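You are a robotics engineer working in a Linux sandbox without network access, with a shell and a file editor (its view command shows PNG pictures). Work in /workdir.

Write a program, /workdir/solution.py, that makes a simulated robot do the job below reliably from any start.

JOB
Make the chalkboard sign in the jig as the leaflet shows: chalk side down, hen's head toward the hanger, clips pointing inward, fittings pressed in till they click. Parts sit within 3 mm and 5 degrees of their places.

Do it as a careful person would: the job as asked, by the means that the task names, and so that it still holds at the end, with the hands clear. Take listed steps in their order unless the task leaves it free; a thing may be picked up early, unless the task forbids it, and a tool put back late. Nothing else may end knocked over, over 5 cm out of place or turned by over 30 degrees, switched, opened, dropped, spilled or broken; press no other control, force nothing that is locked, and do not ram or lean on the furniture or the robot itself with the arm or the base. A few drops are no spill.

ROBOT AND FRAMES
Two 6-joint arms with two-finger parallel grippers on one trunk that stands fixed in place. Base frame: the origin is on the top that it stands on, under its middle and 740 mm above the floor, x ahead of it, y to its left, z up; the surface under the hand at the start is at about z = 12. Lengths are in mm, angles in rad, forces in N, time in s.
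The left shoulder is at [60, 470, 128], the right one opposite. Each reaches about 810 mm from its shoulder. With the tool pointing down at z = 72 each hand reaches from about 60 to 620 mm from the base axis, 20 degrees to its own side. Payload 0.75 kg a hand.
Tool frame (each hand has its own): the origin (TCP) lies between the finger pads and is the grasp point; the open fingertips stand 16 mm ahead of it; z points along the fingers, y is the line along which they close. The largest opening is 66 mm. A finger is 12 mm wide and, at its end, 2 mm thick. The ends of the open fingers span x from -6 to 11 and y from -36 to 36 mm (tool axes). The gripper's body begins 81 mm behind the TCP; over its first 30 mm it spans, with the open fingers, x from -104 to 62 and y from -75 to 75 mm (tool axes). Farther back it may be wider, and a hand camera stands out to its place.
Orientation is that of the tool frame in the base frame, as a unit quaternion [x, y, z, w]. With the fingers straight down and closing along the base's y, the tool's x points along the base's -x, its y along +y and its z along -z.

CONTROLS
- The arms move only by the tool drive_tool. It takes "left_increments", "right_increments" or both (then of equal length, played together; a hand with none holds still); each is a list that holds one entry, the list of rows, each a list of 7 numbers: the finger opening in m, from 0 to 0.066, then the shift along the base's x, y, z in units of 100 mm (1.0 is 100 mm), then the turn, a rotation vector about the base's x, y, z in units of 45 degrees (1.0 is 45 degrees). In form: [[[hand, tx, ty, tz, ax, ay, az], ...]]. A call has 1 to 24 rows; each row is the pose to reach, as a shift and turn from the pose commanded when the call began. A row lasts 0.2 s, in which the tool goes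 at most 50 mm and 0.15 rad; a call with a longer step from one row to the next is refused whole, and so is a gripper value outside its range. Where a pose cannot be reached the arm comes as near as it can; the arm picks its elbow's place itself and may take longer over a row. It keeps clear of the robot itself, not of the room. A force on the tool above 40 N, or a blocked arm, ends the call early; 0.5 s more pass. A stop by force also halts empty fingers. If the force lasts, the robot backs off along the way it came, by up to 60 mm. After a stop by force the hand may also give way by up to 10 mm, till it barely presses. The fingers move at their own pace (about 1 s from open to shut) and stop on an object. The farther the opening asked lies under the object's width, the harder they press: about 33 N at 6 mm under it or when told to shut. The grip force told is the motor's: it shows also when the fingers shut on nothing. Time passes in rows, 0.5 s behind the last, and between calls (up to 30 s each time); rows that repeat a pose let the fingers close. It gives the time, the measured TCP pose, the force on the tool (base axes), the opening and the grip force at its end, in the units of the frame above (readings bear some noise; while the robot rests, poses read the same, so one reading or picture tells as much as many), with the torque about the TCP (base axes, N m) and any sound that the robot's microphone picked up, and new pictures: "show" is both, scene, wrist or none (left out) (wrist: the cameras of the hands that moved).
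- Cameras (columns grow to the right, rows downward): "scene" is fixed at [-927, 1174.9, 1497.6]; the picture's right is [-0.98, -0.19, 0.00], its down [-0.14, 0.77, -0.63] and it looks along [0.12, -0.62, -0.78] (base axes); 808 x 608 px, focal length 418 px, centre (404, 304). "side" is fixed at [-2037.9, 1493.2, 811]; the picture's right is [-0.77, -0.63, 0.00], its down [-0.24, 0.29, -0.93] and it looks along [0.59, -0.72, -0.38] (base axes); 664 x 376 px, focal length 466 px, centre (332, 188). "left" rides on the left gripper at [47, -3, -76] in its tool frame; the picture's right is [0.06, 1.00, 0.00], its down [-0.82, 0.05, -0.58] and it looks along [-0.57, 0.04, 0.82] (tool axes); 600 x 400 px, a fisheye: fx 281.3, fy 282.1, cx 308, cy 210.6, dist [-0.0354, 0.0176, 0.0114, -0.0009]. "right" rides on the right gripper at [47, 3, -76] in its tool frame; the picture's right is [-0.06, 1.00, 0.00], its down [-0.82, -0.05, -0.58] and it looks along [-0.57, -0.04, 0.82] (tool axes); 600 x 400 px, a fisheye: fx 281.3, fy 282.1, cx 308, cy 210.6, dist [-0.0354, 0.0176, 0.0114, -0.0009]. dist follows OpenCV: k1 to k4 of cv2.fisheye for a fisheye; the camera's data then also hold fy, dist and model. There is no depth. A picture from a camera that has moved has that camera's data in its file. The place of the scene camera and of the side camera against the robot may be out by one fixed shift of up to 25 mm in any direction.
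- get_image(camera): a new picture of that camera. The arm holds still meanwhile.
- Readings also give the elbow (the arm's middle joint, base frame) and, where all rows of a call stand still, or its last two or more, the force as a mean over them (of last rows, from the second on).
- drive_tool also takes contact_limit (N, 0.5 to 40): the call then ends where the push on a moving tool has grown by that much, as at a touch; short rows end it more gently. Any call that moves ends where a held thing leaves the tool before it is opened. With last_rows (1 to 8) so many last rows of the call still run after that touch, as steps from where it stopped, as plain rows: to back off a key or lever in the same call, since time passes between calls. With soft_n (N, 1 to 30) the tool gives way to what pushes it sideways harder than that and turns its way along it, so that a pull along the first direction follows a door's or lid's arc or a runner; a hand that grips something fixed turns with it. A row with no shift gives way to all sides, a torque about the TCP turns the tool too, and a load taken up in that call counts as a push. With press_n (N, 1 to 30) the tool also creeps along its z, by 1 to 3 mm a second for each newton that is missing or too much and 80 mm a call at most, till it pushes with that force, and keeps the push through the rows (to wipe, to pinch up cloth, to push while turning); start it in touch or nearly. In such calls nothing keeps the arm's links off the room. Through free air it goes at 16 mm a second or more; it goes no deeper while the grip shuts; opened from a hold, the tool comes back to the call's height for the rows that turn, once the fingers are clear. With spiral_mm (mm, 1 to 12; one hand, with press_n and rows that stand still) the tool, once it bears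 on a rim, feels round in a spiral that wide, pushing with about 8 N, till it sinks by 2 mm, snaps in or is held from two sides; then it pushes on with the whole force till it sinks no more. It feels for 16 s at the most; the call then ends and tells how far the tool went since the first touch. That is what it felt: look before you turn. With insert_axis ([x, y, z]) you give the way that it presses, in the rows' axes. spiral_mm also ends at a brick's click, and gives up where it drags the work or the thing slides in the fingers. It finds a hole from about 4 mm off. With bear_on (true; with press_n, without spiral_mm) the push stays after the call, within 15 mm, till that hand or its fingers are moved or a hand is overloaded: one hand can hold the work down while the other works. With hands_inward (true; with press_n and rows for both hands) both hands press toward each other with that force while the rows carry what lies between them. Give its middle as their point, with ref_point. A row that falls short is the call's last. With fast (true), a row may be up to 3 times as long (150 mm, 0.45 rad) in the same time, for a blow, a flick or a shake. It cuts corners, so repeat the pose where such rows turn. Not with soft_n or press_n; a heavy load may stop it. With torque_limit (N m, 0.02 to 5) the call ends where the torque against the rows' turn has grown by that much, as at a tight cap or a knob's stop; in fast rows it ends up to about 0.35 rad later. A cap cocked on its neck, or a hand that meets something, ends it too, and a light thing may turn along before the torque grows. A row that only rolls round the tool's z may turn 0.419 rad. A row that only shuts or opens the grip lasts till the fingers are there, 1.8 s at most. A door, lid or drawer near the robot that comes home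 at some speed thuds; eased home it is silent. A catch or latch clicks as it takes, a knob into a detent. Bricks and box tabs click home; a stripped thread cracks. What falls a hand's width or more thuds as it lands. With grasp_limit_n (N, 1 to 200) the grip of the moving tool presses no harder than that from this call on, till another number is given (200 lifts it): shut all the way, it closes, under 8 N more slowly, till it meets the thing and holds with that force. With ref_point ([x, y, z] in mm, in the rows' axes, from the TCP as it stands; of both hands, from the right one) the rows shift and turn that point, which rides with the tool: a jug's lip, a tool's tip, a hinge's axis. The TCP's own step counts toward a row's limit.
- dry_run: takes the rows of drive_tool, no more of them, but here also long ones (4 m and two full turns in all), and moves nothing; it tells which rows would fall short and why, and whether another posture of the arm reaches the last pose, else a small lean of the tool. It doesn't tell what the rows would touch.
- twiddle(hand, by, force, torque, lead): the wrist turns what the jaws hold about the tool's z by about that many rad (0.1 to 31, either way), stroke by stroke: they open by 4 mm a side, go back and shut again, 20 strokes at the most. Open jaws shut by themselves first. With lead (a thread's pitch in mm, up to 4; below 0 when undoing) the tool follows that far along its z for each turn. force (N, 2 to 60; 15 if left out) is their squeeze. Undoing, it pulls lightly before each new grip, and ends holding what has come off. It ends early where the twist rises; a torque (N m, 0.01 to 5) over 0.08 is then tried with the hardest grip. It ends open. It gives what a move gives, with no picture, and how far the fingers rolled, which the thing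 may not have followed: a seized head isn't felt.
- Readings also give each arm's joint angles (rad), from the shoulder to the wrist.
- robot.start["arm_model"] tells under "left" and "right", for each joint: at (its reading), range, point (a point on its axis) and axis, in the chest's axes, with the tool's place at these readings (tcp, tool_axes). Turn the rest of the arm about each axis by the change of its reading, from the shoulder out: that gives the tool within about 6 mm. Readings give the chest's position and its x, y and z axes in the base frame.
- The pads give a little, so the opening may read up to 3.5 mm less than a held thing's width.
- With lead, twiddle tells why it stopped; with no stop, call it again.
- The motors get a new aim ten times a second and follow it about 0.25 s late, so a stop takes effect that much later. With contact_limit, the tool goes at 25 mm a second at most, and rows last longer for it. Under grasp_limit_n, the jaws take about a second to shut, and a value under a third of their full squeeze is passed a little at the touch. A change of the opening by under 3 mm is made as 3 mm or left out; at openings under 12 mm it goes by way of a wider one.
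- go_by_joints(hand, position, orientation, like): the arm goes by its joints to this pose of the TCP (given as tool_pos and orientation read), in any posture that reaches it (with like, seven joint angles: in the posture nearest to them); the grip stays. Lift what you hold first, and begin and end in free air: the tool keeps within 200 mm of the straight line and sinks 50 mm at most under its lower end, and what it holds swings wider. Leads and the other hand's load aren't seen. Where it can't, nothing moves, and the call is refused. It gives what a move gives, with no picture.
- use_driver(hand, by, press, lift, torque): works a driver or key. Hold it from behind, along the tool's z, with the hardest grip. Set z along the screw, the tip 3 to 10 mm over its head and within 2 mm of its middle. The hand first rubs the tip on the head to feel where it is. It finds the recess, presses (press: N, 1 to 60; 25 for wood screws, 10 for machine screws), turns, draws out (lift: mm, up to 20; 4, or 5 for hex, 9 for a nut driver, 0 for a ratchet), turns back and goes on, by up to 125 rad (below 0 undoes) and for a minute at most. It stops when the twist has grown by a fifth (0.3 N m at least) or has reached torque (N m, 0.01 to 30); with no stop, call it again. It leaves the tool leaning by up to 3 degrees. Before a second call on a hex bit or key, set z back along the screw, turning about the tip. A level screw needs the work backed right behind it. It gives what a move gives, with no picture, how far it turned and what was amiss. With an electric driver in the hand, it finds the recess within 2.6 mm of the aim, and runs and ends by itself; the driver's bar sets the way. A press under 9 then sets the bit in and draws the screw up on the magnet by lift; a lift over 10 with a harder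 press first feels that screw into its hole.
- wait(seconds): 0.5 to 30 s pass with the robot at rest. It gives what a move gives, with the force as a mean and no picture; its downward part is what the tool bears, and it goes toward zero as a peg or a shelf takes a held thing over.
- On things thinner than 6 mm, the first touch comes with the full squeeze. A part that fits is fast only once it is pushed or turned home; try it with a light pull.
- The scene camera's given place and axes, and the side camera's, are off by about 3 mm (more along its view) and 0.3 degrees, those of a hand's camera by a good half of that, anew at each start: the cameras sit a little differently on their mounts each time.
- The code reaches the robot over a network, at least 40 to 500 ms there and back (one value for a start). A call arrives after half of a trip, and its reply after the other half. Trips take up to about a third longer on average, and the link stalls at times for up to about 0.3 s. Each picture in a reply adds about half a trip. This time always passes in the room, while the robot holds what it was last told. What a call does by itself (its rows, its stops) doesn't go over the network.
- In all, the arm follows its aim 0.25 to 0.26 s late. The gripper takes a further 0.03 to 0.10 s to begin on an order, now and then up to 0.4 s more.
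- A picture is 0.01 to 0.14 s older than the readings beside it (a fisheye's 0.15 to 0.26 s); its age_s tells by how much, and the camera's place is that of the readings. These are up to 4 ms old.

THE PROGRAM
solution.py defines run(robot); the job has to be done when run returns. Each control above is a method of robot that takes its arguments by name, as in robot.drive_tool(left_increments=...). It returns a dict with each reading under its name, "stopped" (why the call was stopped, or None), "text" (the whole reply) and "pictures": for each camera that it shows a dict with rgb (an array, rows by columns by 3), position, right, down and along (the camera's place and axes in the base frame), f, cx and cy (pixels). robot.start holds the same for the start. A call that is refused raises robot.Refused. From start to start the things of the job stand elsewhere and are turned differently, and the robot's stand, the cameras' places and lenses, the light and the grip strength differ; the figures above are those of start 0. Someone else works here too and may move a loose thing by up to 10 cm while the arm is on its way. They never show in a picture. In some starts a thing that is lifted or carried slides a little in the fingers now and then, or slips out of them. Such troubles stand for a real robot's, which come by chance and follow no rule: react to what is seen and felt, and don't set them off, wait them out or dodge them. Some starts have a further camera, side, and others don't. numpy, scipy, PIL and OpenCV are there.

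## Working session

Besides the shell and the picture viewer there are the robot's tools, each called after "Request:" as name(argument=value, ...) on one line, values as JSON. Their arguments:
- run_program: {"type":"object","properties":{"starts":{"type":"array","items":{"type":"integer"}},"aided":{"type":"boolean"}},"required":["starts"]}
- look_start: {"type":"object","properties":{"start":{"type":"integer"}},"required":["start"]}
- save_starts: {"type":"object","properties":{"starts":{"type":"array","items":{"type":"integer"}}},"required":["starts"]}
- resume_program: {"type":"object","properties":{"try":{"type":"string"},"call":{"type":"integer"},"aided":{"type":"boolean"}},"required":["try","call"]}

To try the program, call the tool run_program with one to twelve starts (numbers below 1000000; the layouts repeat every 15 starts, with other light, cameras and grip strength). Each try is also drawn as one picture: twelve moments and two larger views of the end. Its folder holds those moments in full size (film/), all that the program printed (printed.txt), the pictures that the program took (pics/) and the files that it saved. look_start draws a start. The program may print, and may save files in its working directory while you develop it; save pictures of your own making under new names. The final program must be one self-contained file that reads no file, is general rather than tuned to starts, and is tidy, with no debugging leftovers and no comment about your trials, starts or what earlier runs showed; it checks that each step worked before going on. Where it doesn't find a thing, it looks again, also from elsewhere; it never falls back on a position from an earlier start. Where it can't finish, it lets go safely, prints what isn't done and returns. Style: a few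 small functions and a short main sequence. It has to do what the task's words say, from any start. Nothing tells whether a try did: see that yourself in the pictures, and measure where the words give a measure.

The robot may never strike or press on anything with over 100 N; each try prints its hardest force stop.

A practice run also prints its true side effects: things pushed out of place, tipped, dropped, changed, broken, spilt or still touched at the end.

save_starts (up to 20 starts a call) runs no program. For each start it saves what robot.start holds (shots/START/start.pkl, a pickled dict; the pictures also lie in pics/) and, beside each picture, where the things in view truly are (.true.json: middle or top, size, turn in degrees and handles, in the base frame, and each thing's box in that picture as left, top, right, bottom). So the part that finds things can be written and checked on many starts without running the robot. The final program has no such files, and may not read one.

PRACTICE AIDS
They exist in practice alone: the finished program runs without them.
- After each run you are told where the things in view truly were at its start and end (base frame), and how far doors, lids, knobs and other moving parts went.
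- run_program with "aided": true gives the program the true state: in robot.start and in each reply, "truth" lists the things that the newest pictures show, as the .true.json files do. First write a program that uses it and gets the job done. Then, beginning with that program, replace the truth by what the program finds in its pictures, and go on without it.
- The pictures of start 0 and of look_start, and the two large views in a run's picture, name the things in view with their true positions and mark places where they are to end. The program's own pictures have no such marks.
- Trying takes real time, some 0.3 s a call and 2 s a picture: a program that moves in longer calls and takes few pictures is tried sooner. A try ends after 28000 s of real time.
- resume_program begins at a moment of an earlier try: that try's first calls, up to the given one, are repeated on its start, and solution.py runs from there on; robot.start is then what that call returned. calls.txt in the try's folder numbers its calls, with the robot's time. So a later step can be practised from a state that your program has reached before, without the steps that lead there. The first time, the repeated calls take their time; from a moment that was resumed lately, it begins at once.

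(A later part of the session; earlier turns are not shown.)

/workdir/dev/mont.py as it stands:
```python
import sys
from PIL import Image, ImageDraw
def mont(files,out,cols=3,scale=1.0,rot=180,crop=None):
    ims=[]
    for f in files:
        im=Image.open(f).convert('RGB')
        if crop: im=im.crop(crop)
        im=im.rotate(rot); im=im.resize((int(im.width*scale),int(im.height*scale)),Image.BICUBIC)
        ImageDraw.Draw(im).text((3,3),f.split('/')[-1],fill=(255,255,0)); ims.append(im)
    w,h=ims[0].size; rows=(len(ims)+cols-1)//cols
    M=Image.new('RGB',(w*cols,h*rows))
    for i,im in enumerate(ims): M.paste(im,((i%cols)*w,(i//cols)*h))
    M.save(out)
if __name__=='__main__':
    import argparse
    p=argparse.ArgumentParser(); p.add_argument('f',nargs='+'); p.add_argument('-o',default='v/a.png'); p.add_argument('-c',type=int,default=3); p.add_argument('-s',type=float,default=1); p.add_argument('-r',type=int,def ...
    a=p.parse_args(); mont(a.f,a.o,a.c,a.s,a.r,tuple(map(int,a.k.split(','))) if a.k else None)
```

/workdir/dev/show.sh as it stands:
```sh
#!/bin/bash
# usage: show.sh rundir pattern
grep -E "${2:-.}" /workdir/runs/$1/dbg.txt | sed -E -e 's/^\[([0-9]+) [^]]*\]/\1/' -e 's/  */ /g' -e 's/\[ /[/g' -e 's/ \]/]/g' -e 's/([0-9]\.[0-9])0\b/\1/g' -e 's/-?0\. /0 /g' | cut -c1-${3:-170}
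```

Request:
run_program(starts=[17,18,19,23])

```text
start 17: the program ran to its end; ended at 1943 s after 706 calls; force stops 0; side effects: none; picture: runs/031_start17/film.png
truly, at the start (base frame, mm): long rail middle [248.0, 367.0, 11.0], turned -88.0 degrees; short rail middle [78.0, 216.0, 11.0], turned 138.0 degrees; long rail middle [344.0, 341.0, 11.0], turned -80.0 degrees; hanger rail middle [593.0, 361.0, 11.0], turned 3.0 degrees; hen chalkboard middle [475.0, -285.0, 78.0], turned -90.0 degrees; bow tie joiner middle [409.0, -146.0, 9.0], turned 127.0 degrees; bow tie joiner middle [322.0, -424.0, 11.0], turned 140.0 degrees; bow tie joiner middle [122.0, -9.0, 11.0], turned 1.0 degrees; bow tie joiner middle [195.0, -282.0, 11.0], turned 35.0 degrees; retaining clip middle [598.0, -183.0, 7.0], turned 127.0 degrees; retaining clip middle [282.0, -136.0, 7.0], turned -65.0 degrees; retaining clip middle [184.0, -44.0, 7.0], turned 42.0 degrees; retaining clip middle [241.0, -449.0, 16.0], turned 3.0 degrees; picture hanger middle [484.0, -150.0, 11.0], turned -132.0 degrees; leaflet middle [619.0, 59.0, 133.0], turned -88.0 degrees; orange pumpkin slat middle [305.0, -513.0, 78.0], turned 0.0 degrees
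truly, at the end (base frame, mm): long rail middle [264.0, 30.0, 23.0], turned -90.0 degrees; short rail middle [350.0, -86.0, 23.0], turned 0.0 degrees; long rail middle [436.0, 31.0, 23.0], turned 90.0 degrees; hanger rail middle [350.0, 146.0, 23.0], turned 180.0 degrees; hen chalkboard middle [349.0, 31.0, 32.0], turned -90.0 degrees; bow tie joiner middle [434.0, 145.0, 35.0], turned 93.0 degrees; bow tie joiner middle [266.0, -84.0, 35.0], turned -87.0 degrees; bow tie joiner middle [266.0, 144.0, 35.0], turned -178.0 degrees; bow tie joiner middle [434.0, -84.0, 35.0], turned -178.0 degrees; retaining clip middle [426.0, -21.0, 36.0], turned 89.0 degrees; retaining clip middle [274.0, -22.0, 36.0], turned -90.0 degrees; retaining clip middle [274.0, 82.0, 36.0], turned -91.0 degrees; retaining clip middle [426.0, 83.0, 36.0], turned 90.0 degrees; picture hanger middle [350.0, 151.0, 35.0], turned 0.0 degrees; orange pumpkin slat middle [305.0, -513.0, 78.0], turned 0.0 degrees; cream pumpkin slat middle [305.0, -554.0, 78.0], turned 0.0 degrees
hanger: something is in the way of the right hand

start 18: the program ran to its end; ended at 1847 s after 625 calls; force stops 0; side effects: none; picture: runs/031_start18/film.png
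truly, at the start (base frame, mm): long rail middle [46.0, 234.0, 11.0], turned 57.0 degrees; short rail middle [237.0, 401.0, 11.0], turned 86.0 degrees; long rail middle [331.0, 379.0, 11.0], turned -89.0 degrees; hanger rail middle [507.0, 340.0, 11.0], turned 12.0 degrees; hen chalkboard middle [425.0, -285.0, 78.0], turned -90.0 degrees; bow tie joiner middle [340.0, -142.0, 15.0], turned -114.0 degrees; bow tie joiner middle [90.0, -300.0, 11.0], turned 42.0 degrees; bow tie joiner middle [472.0, -324.0, 11.0], turned -29.0 degrees; bow tie joiner middle [132.0, -20.0, 11.0], turned -140.0 degrees; retaining clip middle [562.0, -263.0, 7.0], turned -76.0 degrees; retaining clip middle [366.0, -365.0, 7.0], turned -156.0 degrees; retaining clip middle [490.0, -202.0, 7.0], turned 81.0 degrees; retaining clip middle [155.0, -350.0, 7.0], turned 76.0 degrees; picture hanger middle [64.0, -208.0, 11.0], turned -39.0 degrees; leaflet middle [566.0, 44.0, 133.0], turned -87.0 degrees; orange pumpkin slat middle [255.0, -519.0, 78.0], turned 0.0 degrees
truly, at the end (base frame, mm): long rail middle [214.0, 30.0, 23.0], turned -90.0 degrees; short rail middle [299.0, -86.0, 23.0], turned 0.0 degrees; long rail middle [386.0, 29.0, 23.0], turned 90.0 degrees; hanger rail middle [300.0, 145.0, 23.0], turned 180.0 degrees; hen chalkboard middle [299.0, 30.0, 32.0], turned -90.0 degrees; bow tie joiner middle [384.0, 143.0, 35.0], turned -92.0 degrees; bow tie joiner middle [216.0, -84.0, 35.0], turned -93.0 degrees; bow tie joiner middle [383.0, -84.0, 35.0], turned 178.0 degrees; bow tie joiner middle [216.0, 143.0, 35.0], turned 177.0 degrees; retaining clip middle [224.0, -22.0, 36.0], turned -89.0 degrees; retaining clip middle [376.0, 81.0, 36.0], turned 89.0 degrees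; retaining clip middle [376.0, -23.0, 36.0], turned 89.0 degrees; retaining clip middle [224.0, 82.0, 36.0], turned -90.0 degrees; picture hanger middle [300.0, 150.0, 35.0], turned 0.0 degrees; orange pumpkin slat middle [255.0, -519.0, 78.0], turned 0.0 degrees; cream pumpkin slat middle [255.0, -554.0, 78.0], turned 0.0 degrees

start 19: the program ran to its end; ended at 2146 s after 692 calls; force stops 1, the hardest at 40 N; side effects: none; picture: runs/031_start19/film.png
truly, at the start (base frame, mm): long rail middle [276.0, 380.0, 11.0], turned 103.0 degrees; short rail middle [77.0, 228.0, 11.0], turned 133.0 degrees; long rail middle [399.0, 380.0, 11.0], turned -90.0 degrees; hanger rail middle [528.0, 387.0, 11.0], turned -67.0 degrees; hen chalkboard middle [475.0, -285.0, 78.0], turned -90.0 degrees; bow tie joiner middle [183.0, -161.0, 11.0], turned 100.0 degrees; bow tie joiner middle [92.0, -86.0, 11.0], turned -69.0 degrees; bow tie joiner middle [407.0, -135.0, 11.0], turned -56.0 degrees; bow tie joiner middle [81.0, -209.0, 11.0], turned -174.0 degrees; retaining clip middle [345.0, -132.0, 7.0], turned -123.0 degrees; retaining clip middle [665.0, -217.0, 7.0], turned -92.0 degrees; retaining clip middle [100.0, -271.0, 7.0], turned 20.0 degrees; picture hanger middle [111.0, -11.0, 11.0], turned -137.0 degrees; leaflet middle [615.0, 43.0, 133.0], turned -90.0 degrees
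truly, at the end (base frame, mm): long rail middle [436.0, 30.0, 23.0], turned 90.0 degrees; short rail middle [349.0, -86.0, 23.0], turned 0.0 degrees; long rail middle [264.0, 30.0, 23.0], turned -90.0 degrees; hanger rail middle [349.0, 146.0, 23.0], turned 180.0 degrees; hen chalkboard middle [350.0, 31.0, 32.0], turned -90.0 degrees; bow tie joiner middle [434.0, 144.0, 35.0], turned 94.0 degrees; bow tie joiner middle [265.0, 144.0, 35.0], turned -178.0 degrees; bow tie joiner middle [433.0, -84.0, 35.0], turned -1.0 degrees; bow tie joiner middle [265.0, -84.0, 35.0], turned -90.0 degrees; retaining clip middle [274.0, -22.0, 36.0], turned -91.0 degrees; retaining clip middle [274.0, 82.0, 36.0], turned -90.0 degrees; retaining clip middle [426.0, -22.0, 36.0], turned 90.0 degrees; retaining clip middle [426.0, 82.0, 36.0], turned 89.0 degrees; picture hanger middle [349.0, 151.0, 35.0], turned 0.0 degrees; orange pumpkin slat middle [305.0, -513.0, 78.0], turned 0.0 degrees; cream pumpkin slat middle [305.0, -554.0, 78.0], turned 0.0 degrees
long rail: the left arm was stopped (stopped in row 7 (left hand): the held thing left the tool; the commanded pose is now the measured one)

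start 23: the program ran to its end; ended at 3085 s after 1615 calls; force stops 0; side effects: none; picture: runs/031_start23/film.png
truly, at the start (base frame, mm): long rail middle [205.0, 519.0, 11.0], turned -88.0 degrees; short rail middle [359.0, 516.0, 11.0], turned -98.0 degrees; long rail middle [511.0, 547.0, 11.0], turned -61.0 degrees; hanger rail middle [6.0, 249.0, 11.0], turned 66.0 degrees; hen chalkboard middle [425.0, -135.0, 78.0], turned -90.0 degrees; bow tie joiner middle [51.0, -115.0, 11.0], turned -102.0 degrees; bow tie joiner middle [154.0, 18.0, 11.0], turned -21.0 degrees; bow tie joiner middle [386.0, -25.0, 11.0], turned 86.0 degrees; bow tie joiner middle [64.0, -331.0, 11.0], turned -10.0 degrees; retaining clip middle [122.0, 175.0, 7.0], turned -95.0 degrees; retaining clip middle [87.0, 124.0, 7.0], turned 5.0 degrees; retaining clip middle [420.0, -296.0, 7.0], turned -169.0 degrees; retaining clip middle [380.0, -169.0, 7.0], turned 4.0 degrees; picture hanger middle [503.0, -247.0, 11.0], turned -145.0 degrees; threaded post middle [375.0, -500.0, 83.0], turned -90.0 degrees; orange pumpkin slat middle [256.0, -451.0, 78.0], turned 0.0 degrees
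truly, at the end (base frame, mm): long rail middle [386.0, 182.0, 23.0], turned 90.0 degrees; short rail middle [213.0, 151.0, 23.0], turned -90.0 degrees; long rail middle [272.0, 63.0, 39.0], turned 0.0 degrees; hanger rail middle [299.0, 296.0, 23.0], turned -180.0 degrees; hen chalkboard middle [425.0, -135.0, 78.0], turned -90.0 degrees; bow tie joiner middle [51.0, -115.0, 11.0], turned -102.0 degrees; bow tie joiner middle [154.0, 18.0, 11.0], turned -21.0 degrees; bow tie joiner middle [386.0, -25.0, 11.0], turned 86.0 degrees; bow tie joiner middle [64.0, -331.0, 11.0], turned -10.0 degrees; retaining clip middle [122.0, 175.0, 7.0], turned -95.0 degrees; retaining clip middle [87.0, 124.0, 7.0], turned 5.0 degrees; retaining clip middle [420.0, -296.0, 7.0], turned -169.0 degrees; retaining clip middle [380.0, -169.0, 7.0], turned 4.0 degrees; threaded post middle [375.0, -500.0, 83.0], turned -90.0 degrees; cream pumpkin slat middle [255.0, -486.0, 78.0], turned 0.0 degrees; orange pumpkin slat middle [255.0, -527.0, 78.0], turned 0.0 degrees
long rail: the long rail is not where it was
short rail: no short rail is in sight
short rail: no short rail is in sight
short rail: no short rail is in sight
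short rail: no short rail is in sight
short rail: no short rail is in sight
short rail: no short rail is in sight
short rail: no short rail is in sight
short rail: no short rail is in sight
short rail: no short rail is in sight
short rail: no short rail is in sight
short rail: no short rail is in sight
short rail: no short rail is in sight
short rail: no short rail is in sight
short rail: no short rail is in sight
short rail: no short rail is in sight
short rail: no short rail is in sight
short rail: no short rail is in sight
short rail: no short rail is in sight
short rail: no short rail is in sight
short rail: no short rail is in sight
short rail: no short rail is in sight
short rail: no short rail is in sight
Not finished, as a short rail does not go into its place. Still to be fitted: short rail, joiner, chalkboard, clip, hanger.
```

```bash
cd /workdir; for s in 17 18 19 23; do tail -1 runs/031_start$s/dbg.txt | cut -c1-60; done; du -sh runs; df -h . | tail -1; dev/show.sh 031_start23 'large|none|examine|take|TROUBLE|hanger holes|calib|NOTE' 140 | head -36
```

```text
[704 2082s/356] CHECKPOINT
[622 1990s/390] CHECKPOINT
[690 2182s/347] CHECKPOINT
[1612 3353s/360] CHECKPOINT
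2.5G	runs
/dev/vda        252G  4.1G   78G   5% /
48 calibrate 10 0.53 [301.1 184.49 0.01] ([47.34 -3.54 -78.58] [45.54 3.46 -76.79]) [-0.3 0.13 -0.31 1.28 -0.06 -0.24 -0.47 -0.15 -0.29 0.18
74 calibrate 21 0.53 [300.9 184.25 0.01] ([47.41 -3.54 -78.6] [45.55 3.43 -76.81]) [-0.33 0.14 -0.64 1.29 0.01 -0.23 -0.48 -0.14 -0.34 0.28 
74 large tray 1.38 0.82 [-0.58 -2.52 -0.] <[-40.1 -314.4 -0.] [0 0 0.]>
74 large stand 0.91 0.6 [15.94 -1.24 0.] <[124.4 -314.6 -0.] [0.1 0 0.]>
74 large rack 0.83 0.24 [1.47 -24.75 0.] <[-60.7 -624.5 -0.] [0 0 0.]>
74 large post 1.01 0.23 [0.71 0.58 -0.02] <[74.1 -676.3 -0.] [-1.3 0 -0.]>
74 large leaflet 0.66 0.35 [3.14 -19.56 -0.] <[169.6 -77.2 0.] [3.8 0 0.]>
74 large long rail 1.35 0.7 [-0.59 1.31 -0.] <[-94.7 337.9 -0.] [-88.3 0 -0.]>
74 large long rail 1.1 0.51 [4.44 25.13 -0.02] <[62.6 364.4 -0.] [-97.4 0 0.]>
74 large short rail 1.19 0.77 [-4.58 -1.29 0.03] <[-292.9 68.9 -0.] [65.6 0 0.]>
74 large short rail 1.02 0.74 [-1.53 3.02 -0.01] <[224.5 340.9 -0.] [-60.5 0 0.]>
88 examine short rail <[524.6 527.7 0.] [-59.9 0 0.1]> 0.81 [2.14 0.68 0.05 0.02 -0.07 0.12]
95 examine short rail <[6.3 249.9 -0.8] [66. 0 0.1]> 0.71 [-1.1 -0.84 -0.81 0.05 0.09 -0.13]
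97 hanger holes 0.27 1.27
101 examine long rail <[361.5 549.6 -1.7] [-97.1 0 0.]> 0.68 [1.09 0.49 -1.69 0.01 -0.04 -0.18]
103 take [0 0 0 0 0 0.] 0.0
103 TROUBLE the long rail is not where it was
109 examine long rail <[361.5 549.6 -1.7] [-97.1 0 0.]> 0.0 [0 0 0 0 0 0.]
119 large long rail 0.99 0.4 [3.52 26.75 -0.03] <[137.3 313.4 -0.] [-97.7 0 0.]>
123 examine long rail <[438.7 516.4 -0.6] [-97.4 0.1 -0.1]> 0.73 [3.16 17.69 -0.62 0.07 0.08 -0.15]
125 take [-0.04 0.95 0.08 0 -0.02 -0.02] 0.7
143 examine long rail <[214.2 184.2 11.4] [-89.1 0.1 -0.1]> 0.61 [-0.54 0.5 0.02 -0.02 -0.05 0.18]
147 examine long rail <[203.4 522. -1.] [-87.8 0.1 -0.]> 0.76 [-0.04 0.72 -1.01 0.1 0.05 0.02]
149 take [0.04 -0.3 0.02 -0.01 0 0.11] 0.81
169 examine long rail <[386.5 185.6 10.7] [90.4 0 -0.2]> 0.75 [-0.29 -0.24 -1.14 -0.11 -0.04 0.03]
173 examine hanger rail <[6.7 249.9 -1.1] [65.9 0.1 0.1]> 0.77 [0.38 0 -0.28 -0.13 0.08 -0.07]
175 take [-0.53 -0.27 -0.04 -0.03 0 0.1] 0.72
195 examine hanger rail <[299. 299. 11.] [-179.4 -0.1 0.2]> 0.76 [-0.57 0.03 0.07 0 0.03 0.13]
199 examine short rail <[524.2 526.6 -1.5] [-60.1 0 0.2]> 0.64 [-0.44 -1.08 -1.58 0.05 -0.1 -0.19]
201 take [0.5 -0.02 0.17 0.04 0 -0.03] 0.78
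222 examine short rail <[298.6 65.6 27.3] [1.9 -1.1 -2.7]> 0.3 [-4.94 -1.56 4.69 0.02 0.03 1.14]
232 large short rail 1.07 0.25 [2.55 3.17 -0.02] <[4.7 -113.1 0.] [-1.3 0 0.]>
236 examine short rail <[309.6 65.8 11.3] [-0.5 0 0.]> 0.22 [3.06 -5.35 11.35 0.03 -0.04 0.36]
291 large short rail 0.32 0.01 [-9.07 -1.15 -0.03] <[119.4 -318.4 -0.] [-89.8 0 0.]>
298 examine short rail <[424. -133.3 -0.2] [-89.1 0 0.]> 0.01 [1.07 -0.11 -0.21 0 0 0.25]
298 TROUBLE no short rail is in sight
```

```bash
cd /workdir && cat > dev/sum.py <<'EOF'
import sys,re,glob
for d in sorted(glob.glob('/workdir/runs/'+sys.argv[1])):
    out=''; kind=None
    for l in open(d+'/dbg.txt'):
        m=re.match(r'\[(\d+) [^\]]*\] (.*)',l)
        if not m: continue
        n,t=m.groups(); w=t.split()
        if w[0]=='examine':
            k=t[8:t.index(' <')]; sh=t[t.index('>')+1:].split()[0]
            if k!=kind: out+='\n %s@%s:'%(k,n); kind=k
            out+=' e'+sh[2:]
        elif w[0]=='misfit' and float(w[1])<15: out+='(%.1f,%.1f)'%(float(w[1]),float(w[2]))
        elif w[0]=='plan':
            v=t[5:t.index(' lean')].split()[-7:]; le=re.search(r'lean \((\S+) (\S+)\) \[([^\]]*)\]',t).groups()
            out+=' %s%.0f[%.0f>%.0f]%s%s'%('LR'[int(v[4])],float(v[5]),float(le[0]),float(le[1]),'k' if any(float(x) for x in le[2].split()) else '','' if int(v[2])<int(v[3]) else 'S')
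        elif w[0]=='take': out+=' t'+w[-1][2:]
        elif w[0]=='hold':
            g=[float(x) for x in t[t.index('[')+1:t.index(']')].split()]
            if max(map(abs,g[:3]))>1.5 or float(w[-2])<.3: out+=' h%s{%.1f,%.1f,%.0f}'%(w[-2][2:],g[0],g[2],g[4])
        elif w[0]=='fed': out+=' +' if float(w[1])<1.8 else ' miss'
        elif w[0]=='drawn': out+=' draw'
        elif w[0]=='press': out+=' p'+w[1] if int(w[1])>18 else ''
        elif w[0]=='NOTE': out+=' SNAP@%s;'%n if t.endswith('heard: snap') else ' <%s:%s>'%(n,t[5:60])
        elif w[0]=='TROUBLE': out+=' !!%s:%s;'%(n,t[8:50])
    print(d.split('/')[-1],out)
EOF
python3 dev/sum.py '031_start1*'; dev/show.sh 031_start19 . 150 | grep -B3 -A14 'left the tool' | grep -v settle | head -24
```

```text
031_start17 
 short rail@90: e80 e81
 long rail@103: e76 L38[0>0] t83 e63(0.6,-0.2) e90 L38[10>10] t82 e58(0.5,0.1)
 hanger rail@162: e81 L38[0>0] t73 e77(1.1,-1.4)
 short rail@198: e81 L38[35>35] t82 e69(2.5,0.2)
 joiner@233: e70 R11[5>5]S t74 e81 L38[45>45] t74 + SNAP@275; e88 R38[5>5] t82 draw miss + SNAP@320; e78 L38[0>0] t69 + SNAP@352; e77 R38[0>0] t84 miss + SNAP@389;
 chalkboard@397: e78 R4[70>74] t60 e78 e90(0.8,-0.3)
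 clip@433: e64 R3[35>35]S t60 e57 R16[50>40] t47 h22{-0.4,0.1,1} + SNAP@473; e58 R14[15>15]S t51 e56 L14[50>40] t63 + SNAP@520; e55 R3[5>5]S t50 e70 R16[45>45] t62 miss + SNAP@575; e65 L16[55>35] t76 + SNAP@603;
 hanger@611: e64 R12[15>15]S t66 !!621:something is in the way of the right hand; e34 e57 R3[15>15]S t64 e60 L54[45>45] t63 miss miss + SNAP@701;
031_start18 
 short rail@89: e75 e87
 long rail@102: e80 L38[0>0] t80 e50(0.8,-0.4) e85 L38[5>5] t81 h79{-2.4,1.0,0} e58(1.4,0.8)
 hanger rail@166: e84 L38[15>15] t83 h73{-0.1,8.0,1} e65(1.4,-0.2)
 short rail@196: e58 L38[35>35] t65 e67(2.9,0.1)
 joiner@223: e80 L38[0>0] t83 + SNAP@242; e74 R13[10>10] t81 + SNAP@266; e75 R13[25>25]S t80 e81 R13[10>10] t76 draw + SNAP@322; e79 R38[40>40] t86 + SNAP@347;
 chalkboard@355: e65 R4[70>74] t62 e89 <379:right hand out of reach, approached as far as the arm c> e87(1.8,-0.7)
 clip@389: e63 R3[25>25]S t50 e59 R16[45>45] t56 + SNAP@427; e71 R3[10>10]kS t39 h22{0.0,-0.0,-0} e68 L16[45>45] t65 + SNAP@475; e61 R23[20>20]S t52 h29{-0.6,-0.0,-0} e76 L16[50>40] t66 + SNAP@533; e56 R3[0>nan]S t23 e70 R16[50>40] t54 + SNAP@585;
 hanger@593: e51 R54[35>35] t54 + SNAP@619;
031_start19 
 short rail@89: e85 e75
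 long rail@101: e86 L38[0>0] t80 e57(1.1,-0.3) e76 L38[15>15] t80 <133:stopped in row 7 (left hand): the held thing left the t> !!133:the left arm was stopped (stopped in row 7; e77 L38[15>15] t80 h79{2.8,-1.3,1} e54(1.2,-0.6)
 hanger rail@166: e81 L38[0>0] t81 e60(2.8,-0.3)
 short rail@194: e79 L38[35>35] t68 e67(4.5,-1.2) R38[2>0] t51 h81{1.4,-2.7,2} e71(2.5,1.6)
 joiner@249: e70 R38[35>55]S t78 e78 L38[45>45] t70 miss miss miss + p25 <311:stopped in row 6 (left hand): the force on the tool pas> p31 e78(2.7,1.2) SNAP@327; e73 R38[5>5] t81 draw draw + SNAP@365; e80 L13[0>0] t80 + SNAP@393; e66 R38[0>0] t85 + SNAP@418;
 chalkboard@426: e71 R4[70>74] t65 e76 e79(1.4,-0.2)
 clip@459: e63 R23[35>35]S t64 e67 R16[45>45] t63 + SNAP@501; e67 R16[5>5]S t72 e69 L16[45>45] t61 + SNAP@549; e50 R16[10>10]S t31 e72 L16[50>40] t54 + SNAP@601; e00 e65 R16[20>20]S t76 e69 R16[50>40] t47 + SNAP@661;
 hanger@669: e60 L54[10>10] t49 + SNAP@687;
132 gripped 37.8 37.4 33.3 [0.84 0.18 0.49 0.01 0 0.05]
133 NOTE stopped in row 7 (left hand): the held thing left the tool; the commanded pose is now the measured one
133 TROUBLE the left arm was stopped (stopped in row 7 (left hand): the held thing left the tool; the commanded pose is now the measured one)
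134 CHECKPOINT
139 examine long rail <[284.3 376.3 -2.1] [102.1 -0.1 -0.4]> 0.77 [1.42 1.58 -2.38 0.2 0.13 0.21]
139 misfit 397.94 -13.74
139 plan long rail 1.77 1.6 0 1 0 37.8 0.0 lean (14.9 15.0) [0 0 0.] <[437.3 24.2 12.] [89.4 0 0.]>
141 take [-0.08 0.49 0.14 0.09 0.06 -0.14] 0.8
145 gripped 37.8 37.4 32.9 [0.46 -0.05 0.81 -0.18 -0.16 0.16]
146 CHECKPOINT
148 hold [2.82 0.24 -1.26 0.19 0.55 -0.4] 0.79 37.4
```

```bash
cd /workdir && dev/show.sh 031_start18 '^\[(37[0-9]|380) ' 260 | cut -c1-260;  dev/show.sh 031_start19 '^\[(28[6-9]|29.|30.|31[0-2]|32[3-7]) .*(hold|holes|fed|press|grip)' 120; dev/show.sh 031_start17 '^\[(61[1-9]|62[0-7]) ' 150;  rm -f v/a.png; python3 dev/mont.py runs/031_start17/dbg/0611*.png runs/031_start17/dbg/061*take.png runs/031_start17/dbg/062*examine.png  -c 2 -s 0.7 -r 0
```

```text
371 examine chalkboard <[304.2 27.2 88.5] [-1.5 -0.1 -19.6]> 0.89 [-0.28 -2.68 -3.55 -0.98 0.31 0.02]
373 settle 0 [1.08 1.08 4.59 0.62 0.11 -0.21] (-3.6 -5.1 4.3)
374 settle 0 [-0.27 -0.44 0.99 0.55 -0.41 -0.03] (-3.3 -5.0 3.0)
375 board in [0.86 0.67 -0.93 0.49 -0.33 -0.14] (-4.0 -8.3 3.7)
377 board down (-3.4 -5.2 3.5)
379 NOTE right hand out of reach, approached as far as the arm can: row 2 (row 2: joint 6 at its end (1 is at the shoulder); short by 12.0 mm and 0.017 rad)
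379 CHECKPOINT
287 hold [-0.15 0.08 -0.18 0.07 0.13 -0.35] 0.63 36.8
287 holes [-2. -1.] [0.5 0.75] [1.12 0.75] pitch 24.68
292 fed 2.37 [0 0 0.] [0.2 -0.79 6.37 -0.12 -0.35 -0.51] (-0.5 0.1 10.4)
295 hold [-0.12 0.06 -0.17 0.06 0.14 -0.35] 0.64 36.8
295 holes [-2. -0.75] [0.5 1.] [1.13 0.74] pitch 24.68
300 fed 2.18 [0 0 0.] [-1.41 -0.81 6.18 -0.07 -0.54 -0.11] (-2.3 2.0 8.9)
303 hold [-0.11 0.02 -0.15 0.03 -0.03 -0.29] 0.59 36.8
303 holes [-2.25 -1.] [0.25 0.75] [1.09 0.77] pitch 24.68
307 fed -1.64 [0.8 0 0.] [-0.49 0.72 2.36 -0.11 -0.42 0.01] (-1.1 -0.4 2.5)
308 press 8 [-0.55 1.45 -1.78 -0.31 -0.37 5.68] (1.5 -1.8 11.6) 36.8
309 press 18 [-0.47 1.6 -2.01 -0.68 -0.2 5.42] (5.5 -8.2 24.3) 36.8
310 press 25 [-0.41 1.6 -2.14 -0.98 -0.04 5.33] (7.0 -9.5 32.9) 36.8
311 press 31 [-0.42 1.34 -1.71 -1.42 0.48 5.21] (-2.7 5.5 -0.8) 36.8
326 press 8 [-0.49 0.99 1.05 -0.33 -0.15 4.96] (4.0 -2.1 17.9) 0.0
327 press 18 [-0.14 0.99 0.07 -0.57 -0.22 4.96] (-3.6 3.7 22.7) 0.0
611 examine hanger <[486.4 -145.4 11.] [-132.1 0 -180.]> 0.64 [1.03 -0.39 -0.11 8.39 -8.81 -178.66]
611 misfit 333.89 -3.03
611 plan hanger 9.86 2.82 135 2 1 12 1.19 lean (15.0 15.0) [0 0 0.] <[60 -140 11.] [30 0 180.]>
615 take [-0.24 -0.24 0 0 0.03 0.32] 0.66
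616 settle 0 [-0.75 -1.88 1.37 0.26 0.13 -0.05] (-4.2 -3.7 1.6)
617 settle 1 [-0.46 0.64 -2.44 0.1 0.43 0.07] (-6.9 -4.2 1.5)
618 settle 0 [-1.63 -0.37 0.48 -0.01 0.13 0.02] (-7.1 -4.9 1.4)
619 settle 1 [1.67 -0.84 1.48 -0.08 0.12 -0.34] (-6.8 -5.1 1.8)
620 settle 2 [0.88 -1.75 -0.82 -0.22 0.04 -0.] (-8.2 -5.9 2.7)
621 settle 3 [4.44 2.54 8.14 0.79 -1.27 -0.2] (-1.1 -1.7 8.6)
621 TROUBLE something is in the way of the right hand
622 CHECKPOINT
627 examine hanger <[498.5 -136.7 13.1] [58.1 3. 166.7]> 0.34 [12.35 8.94 2.12 13.05 -15.38 -168.67]
```

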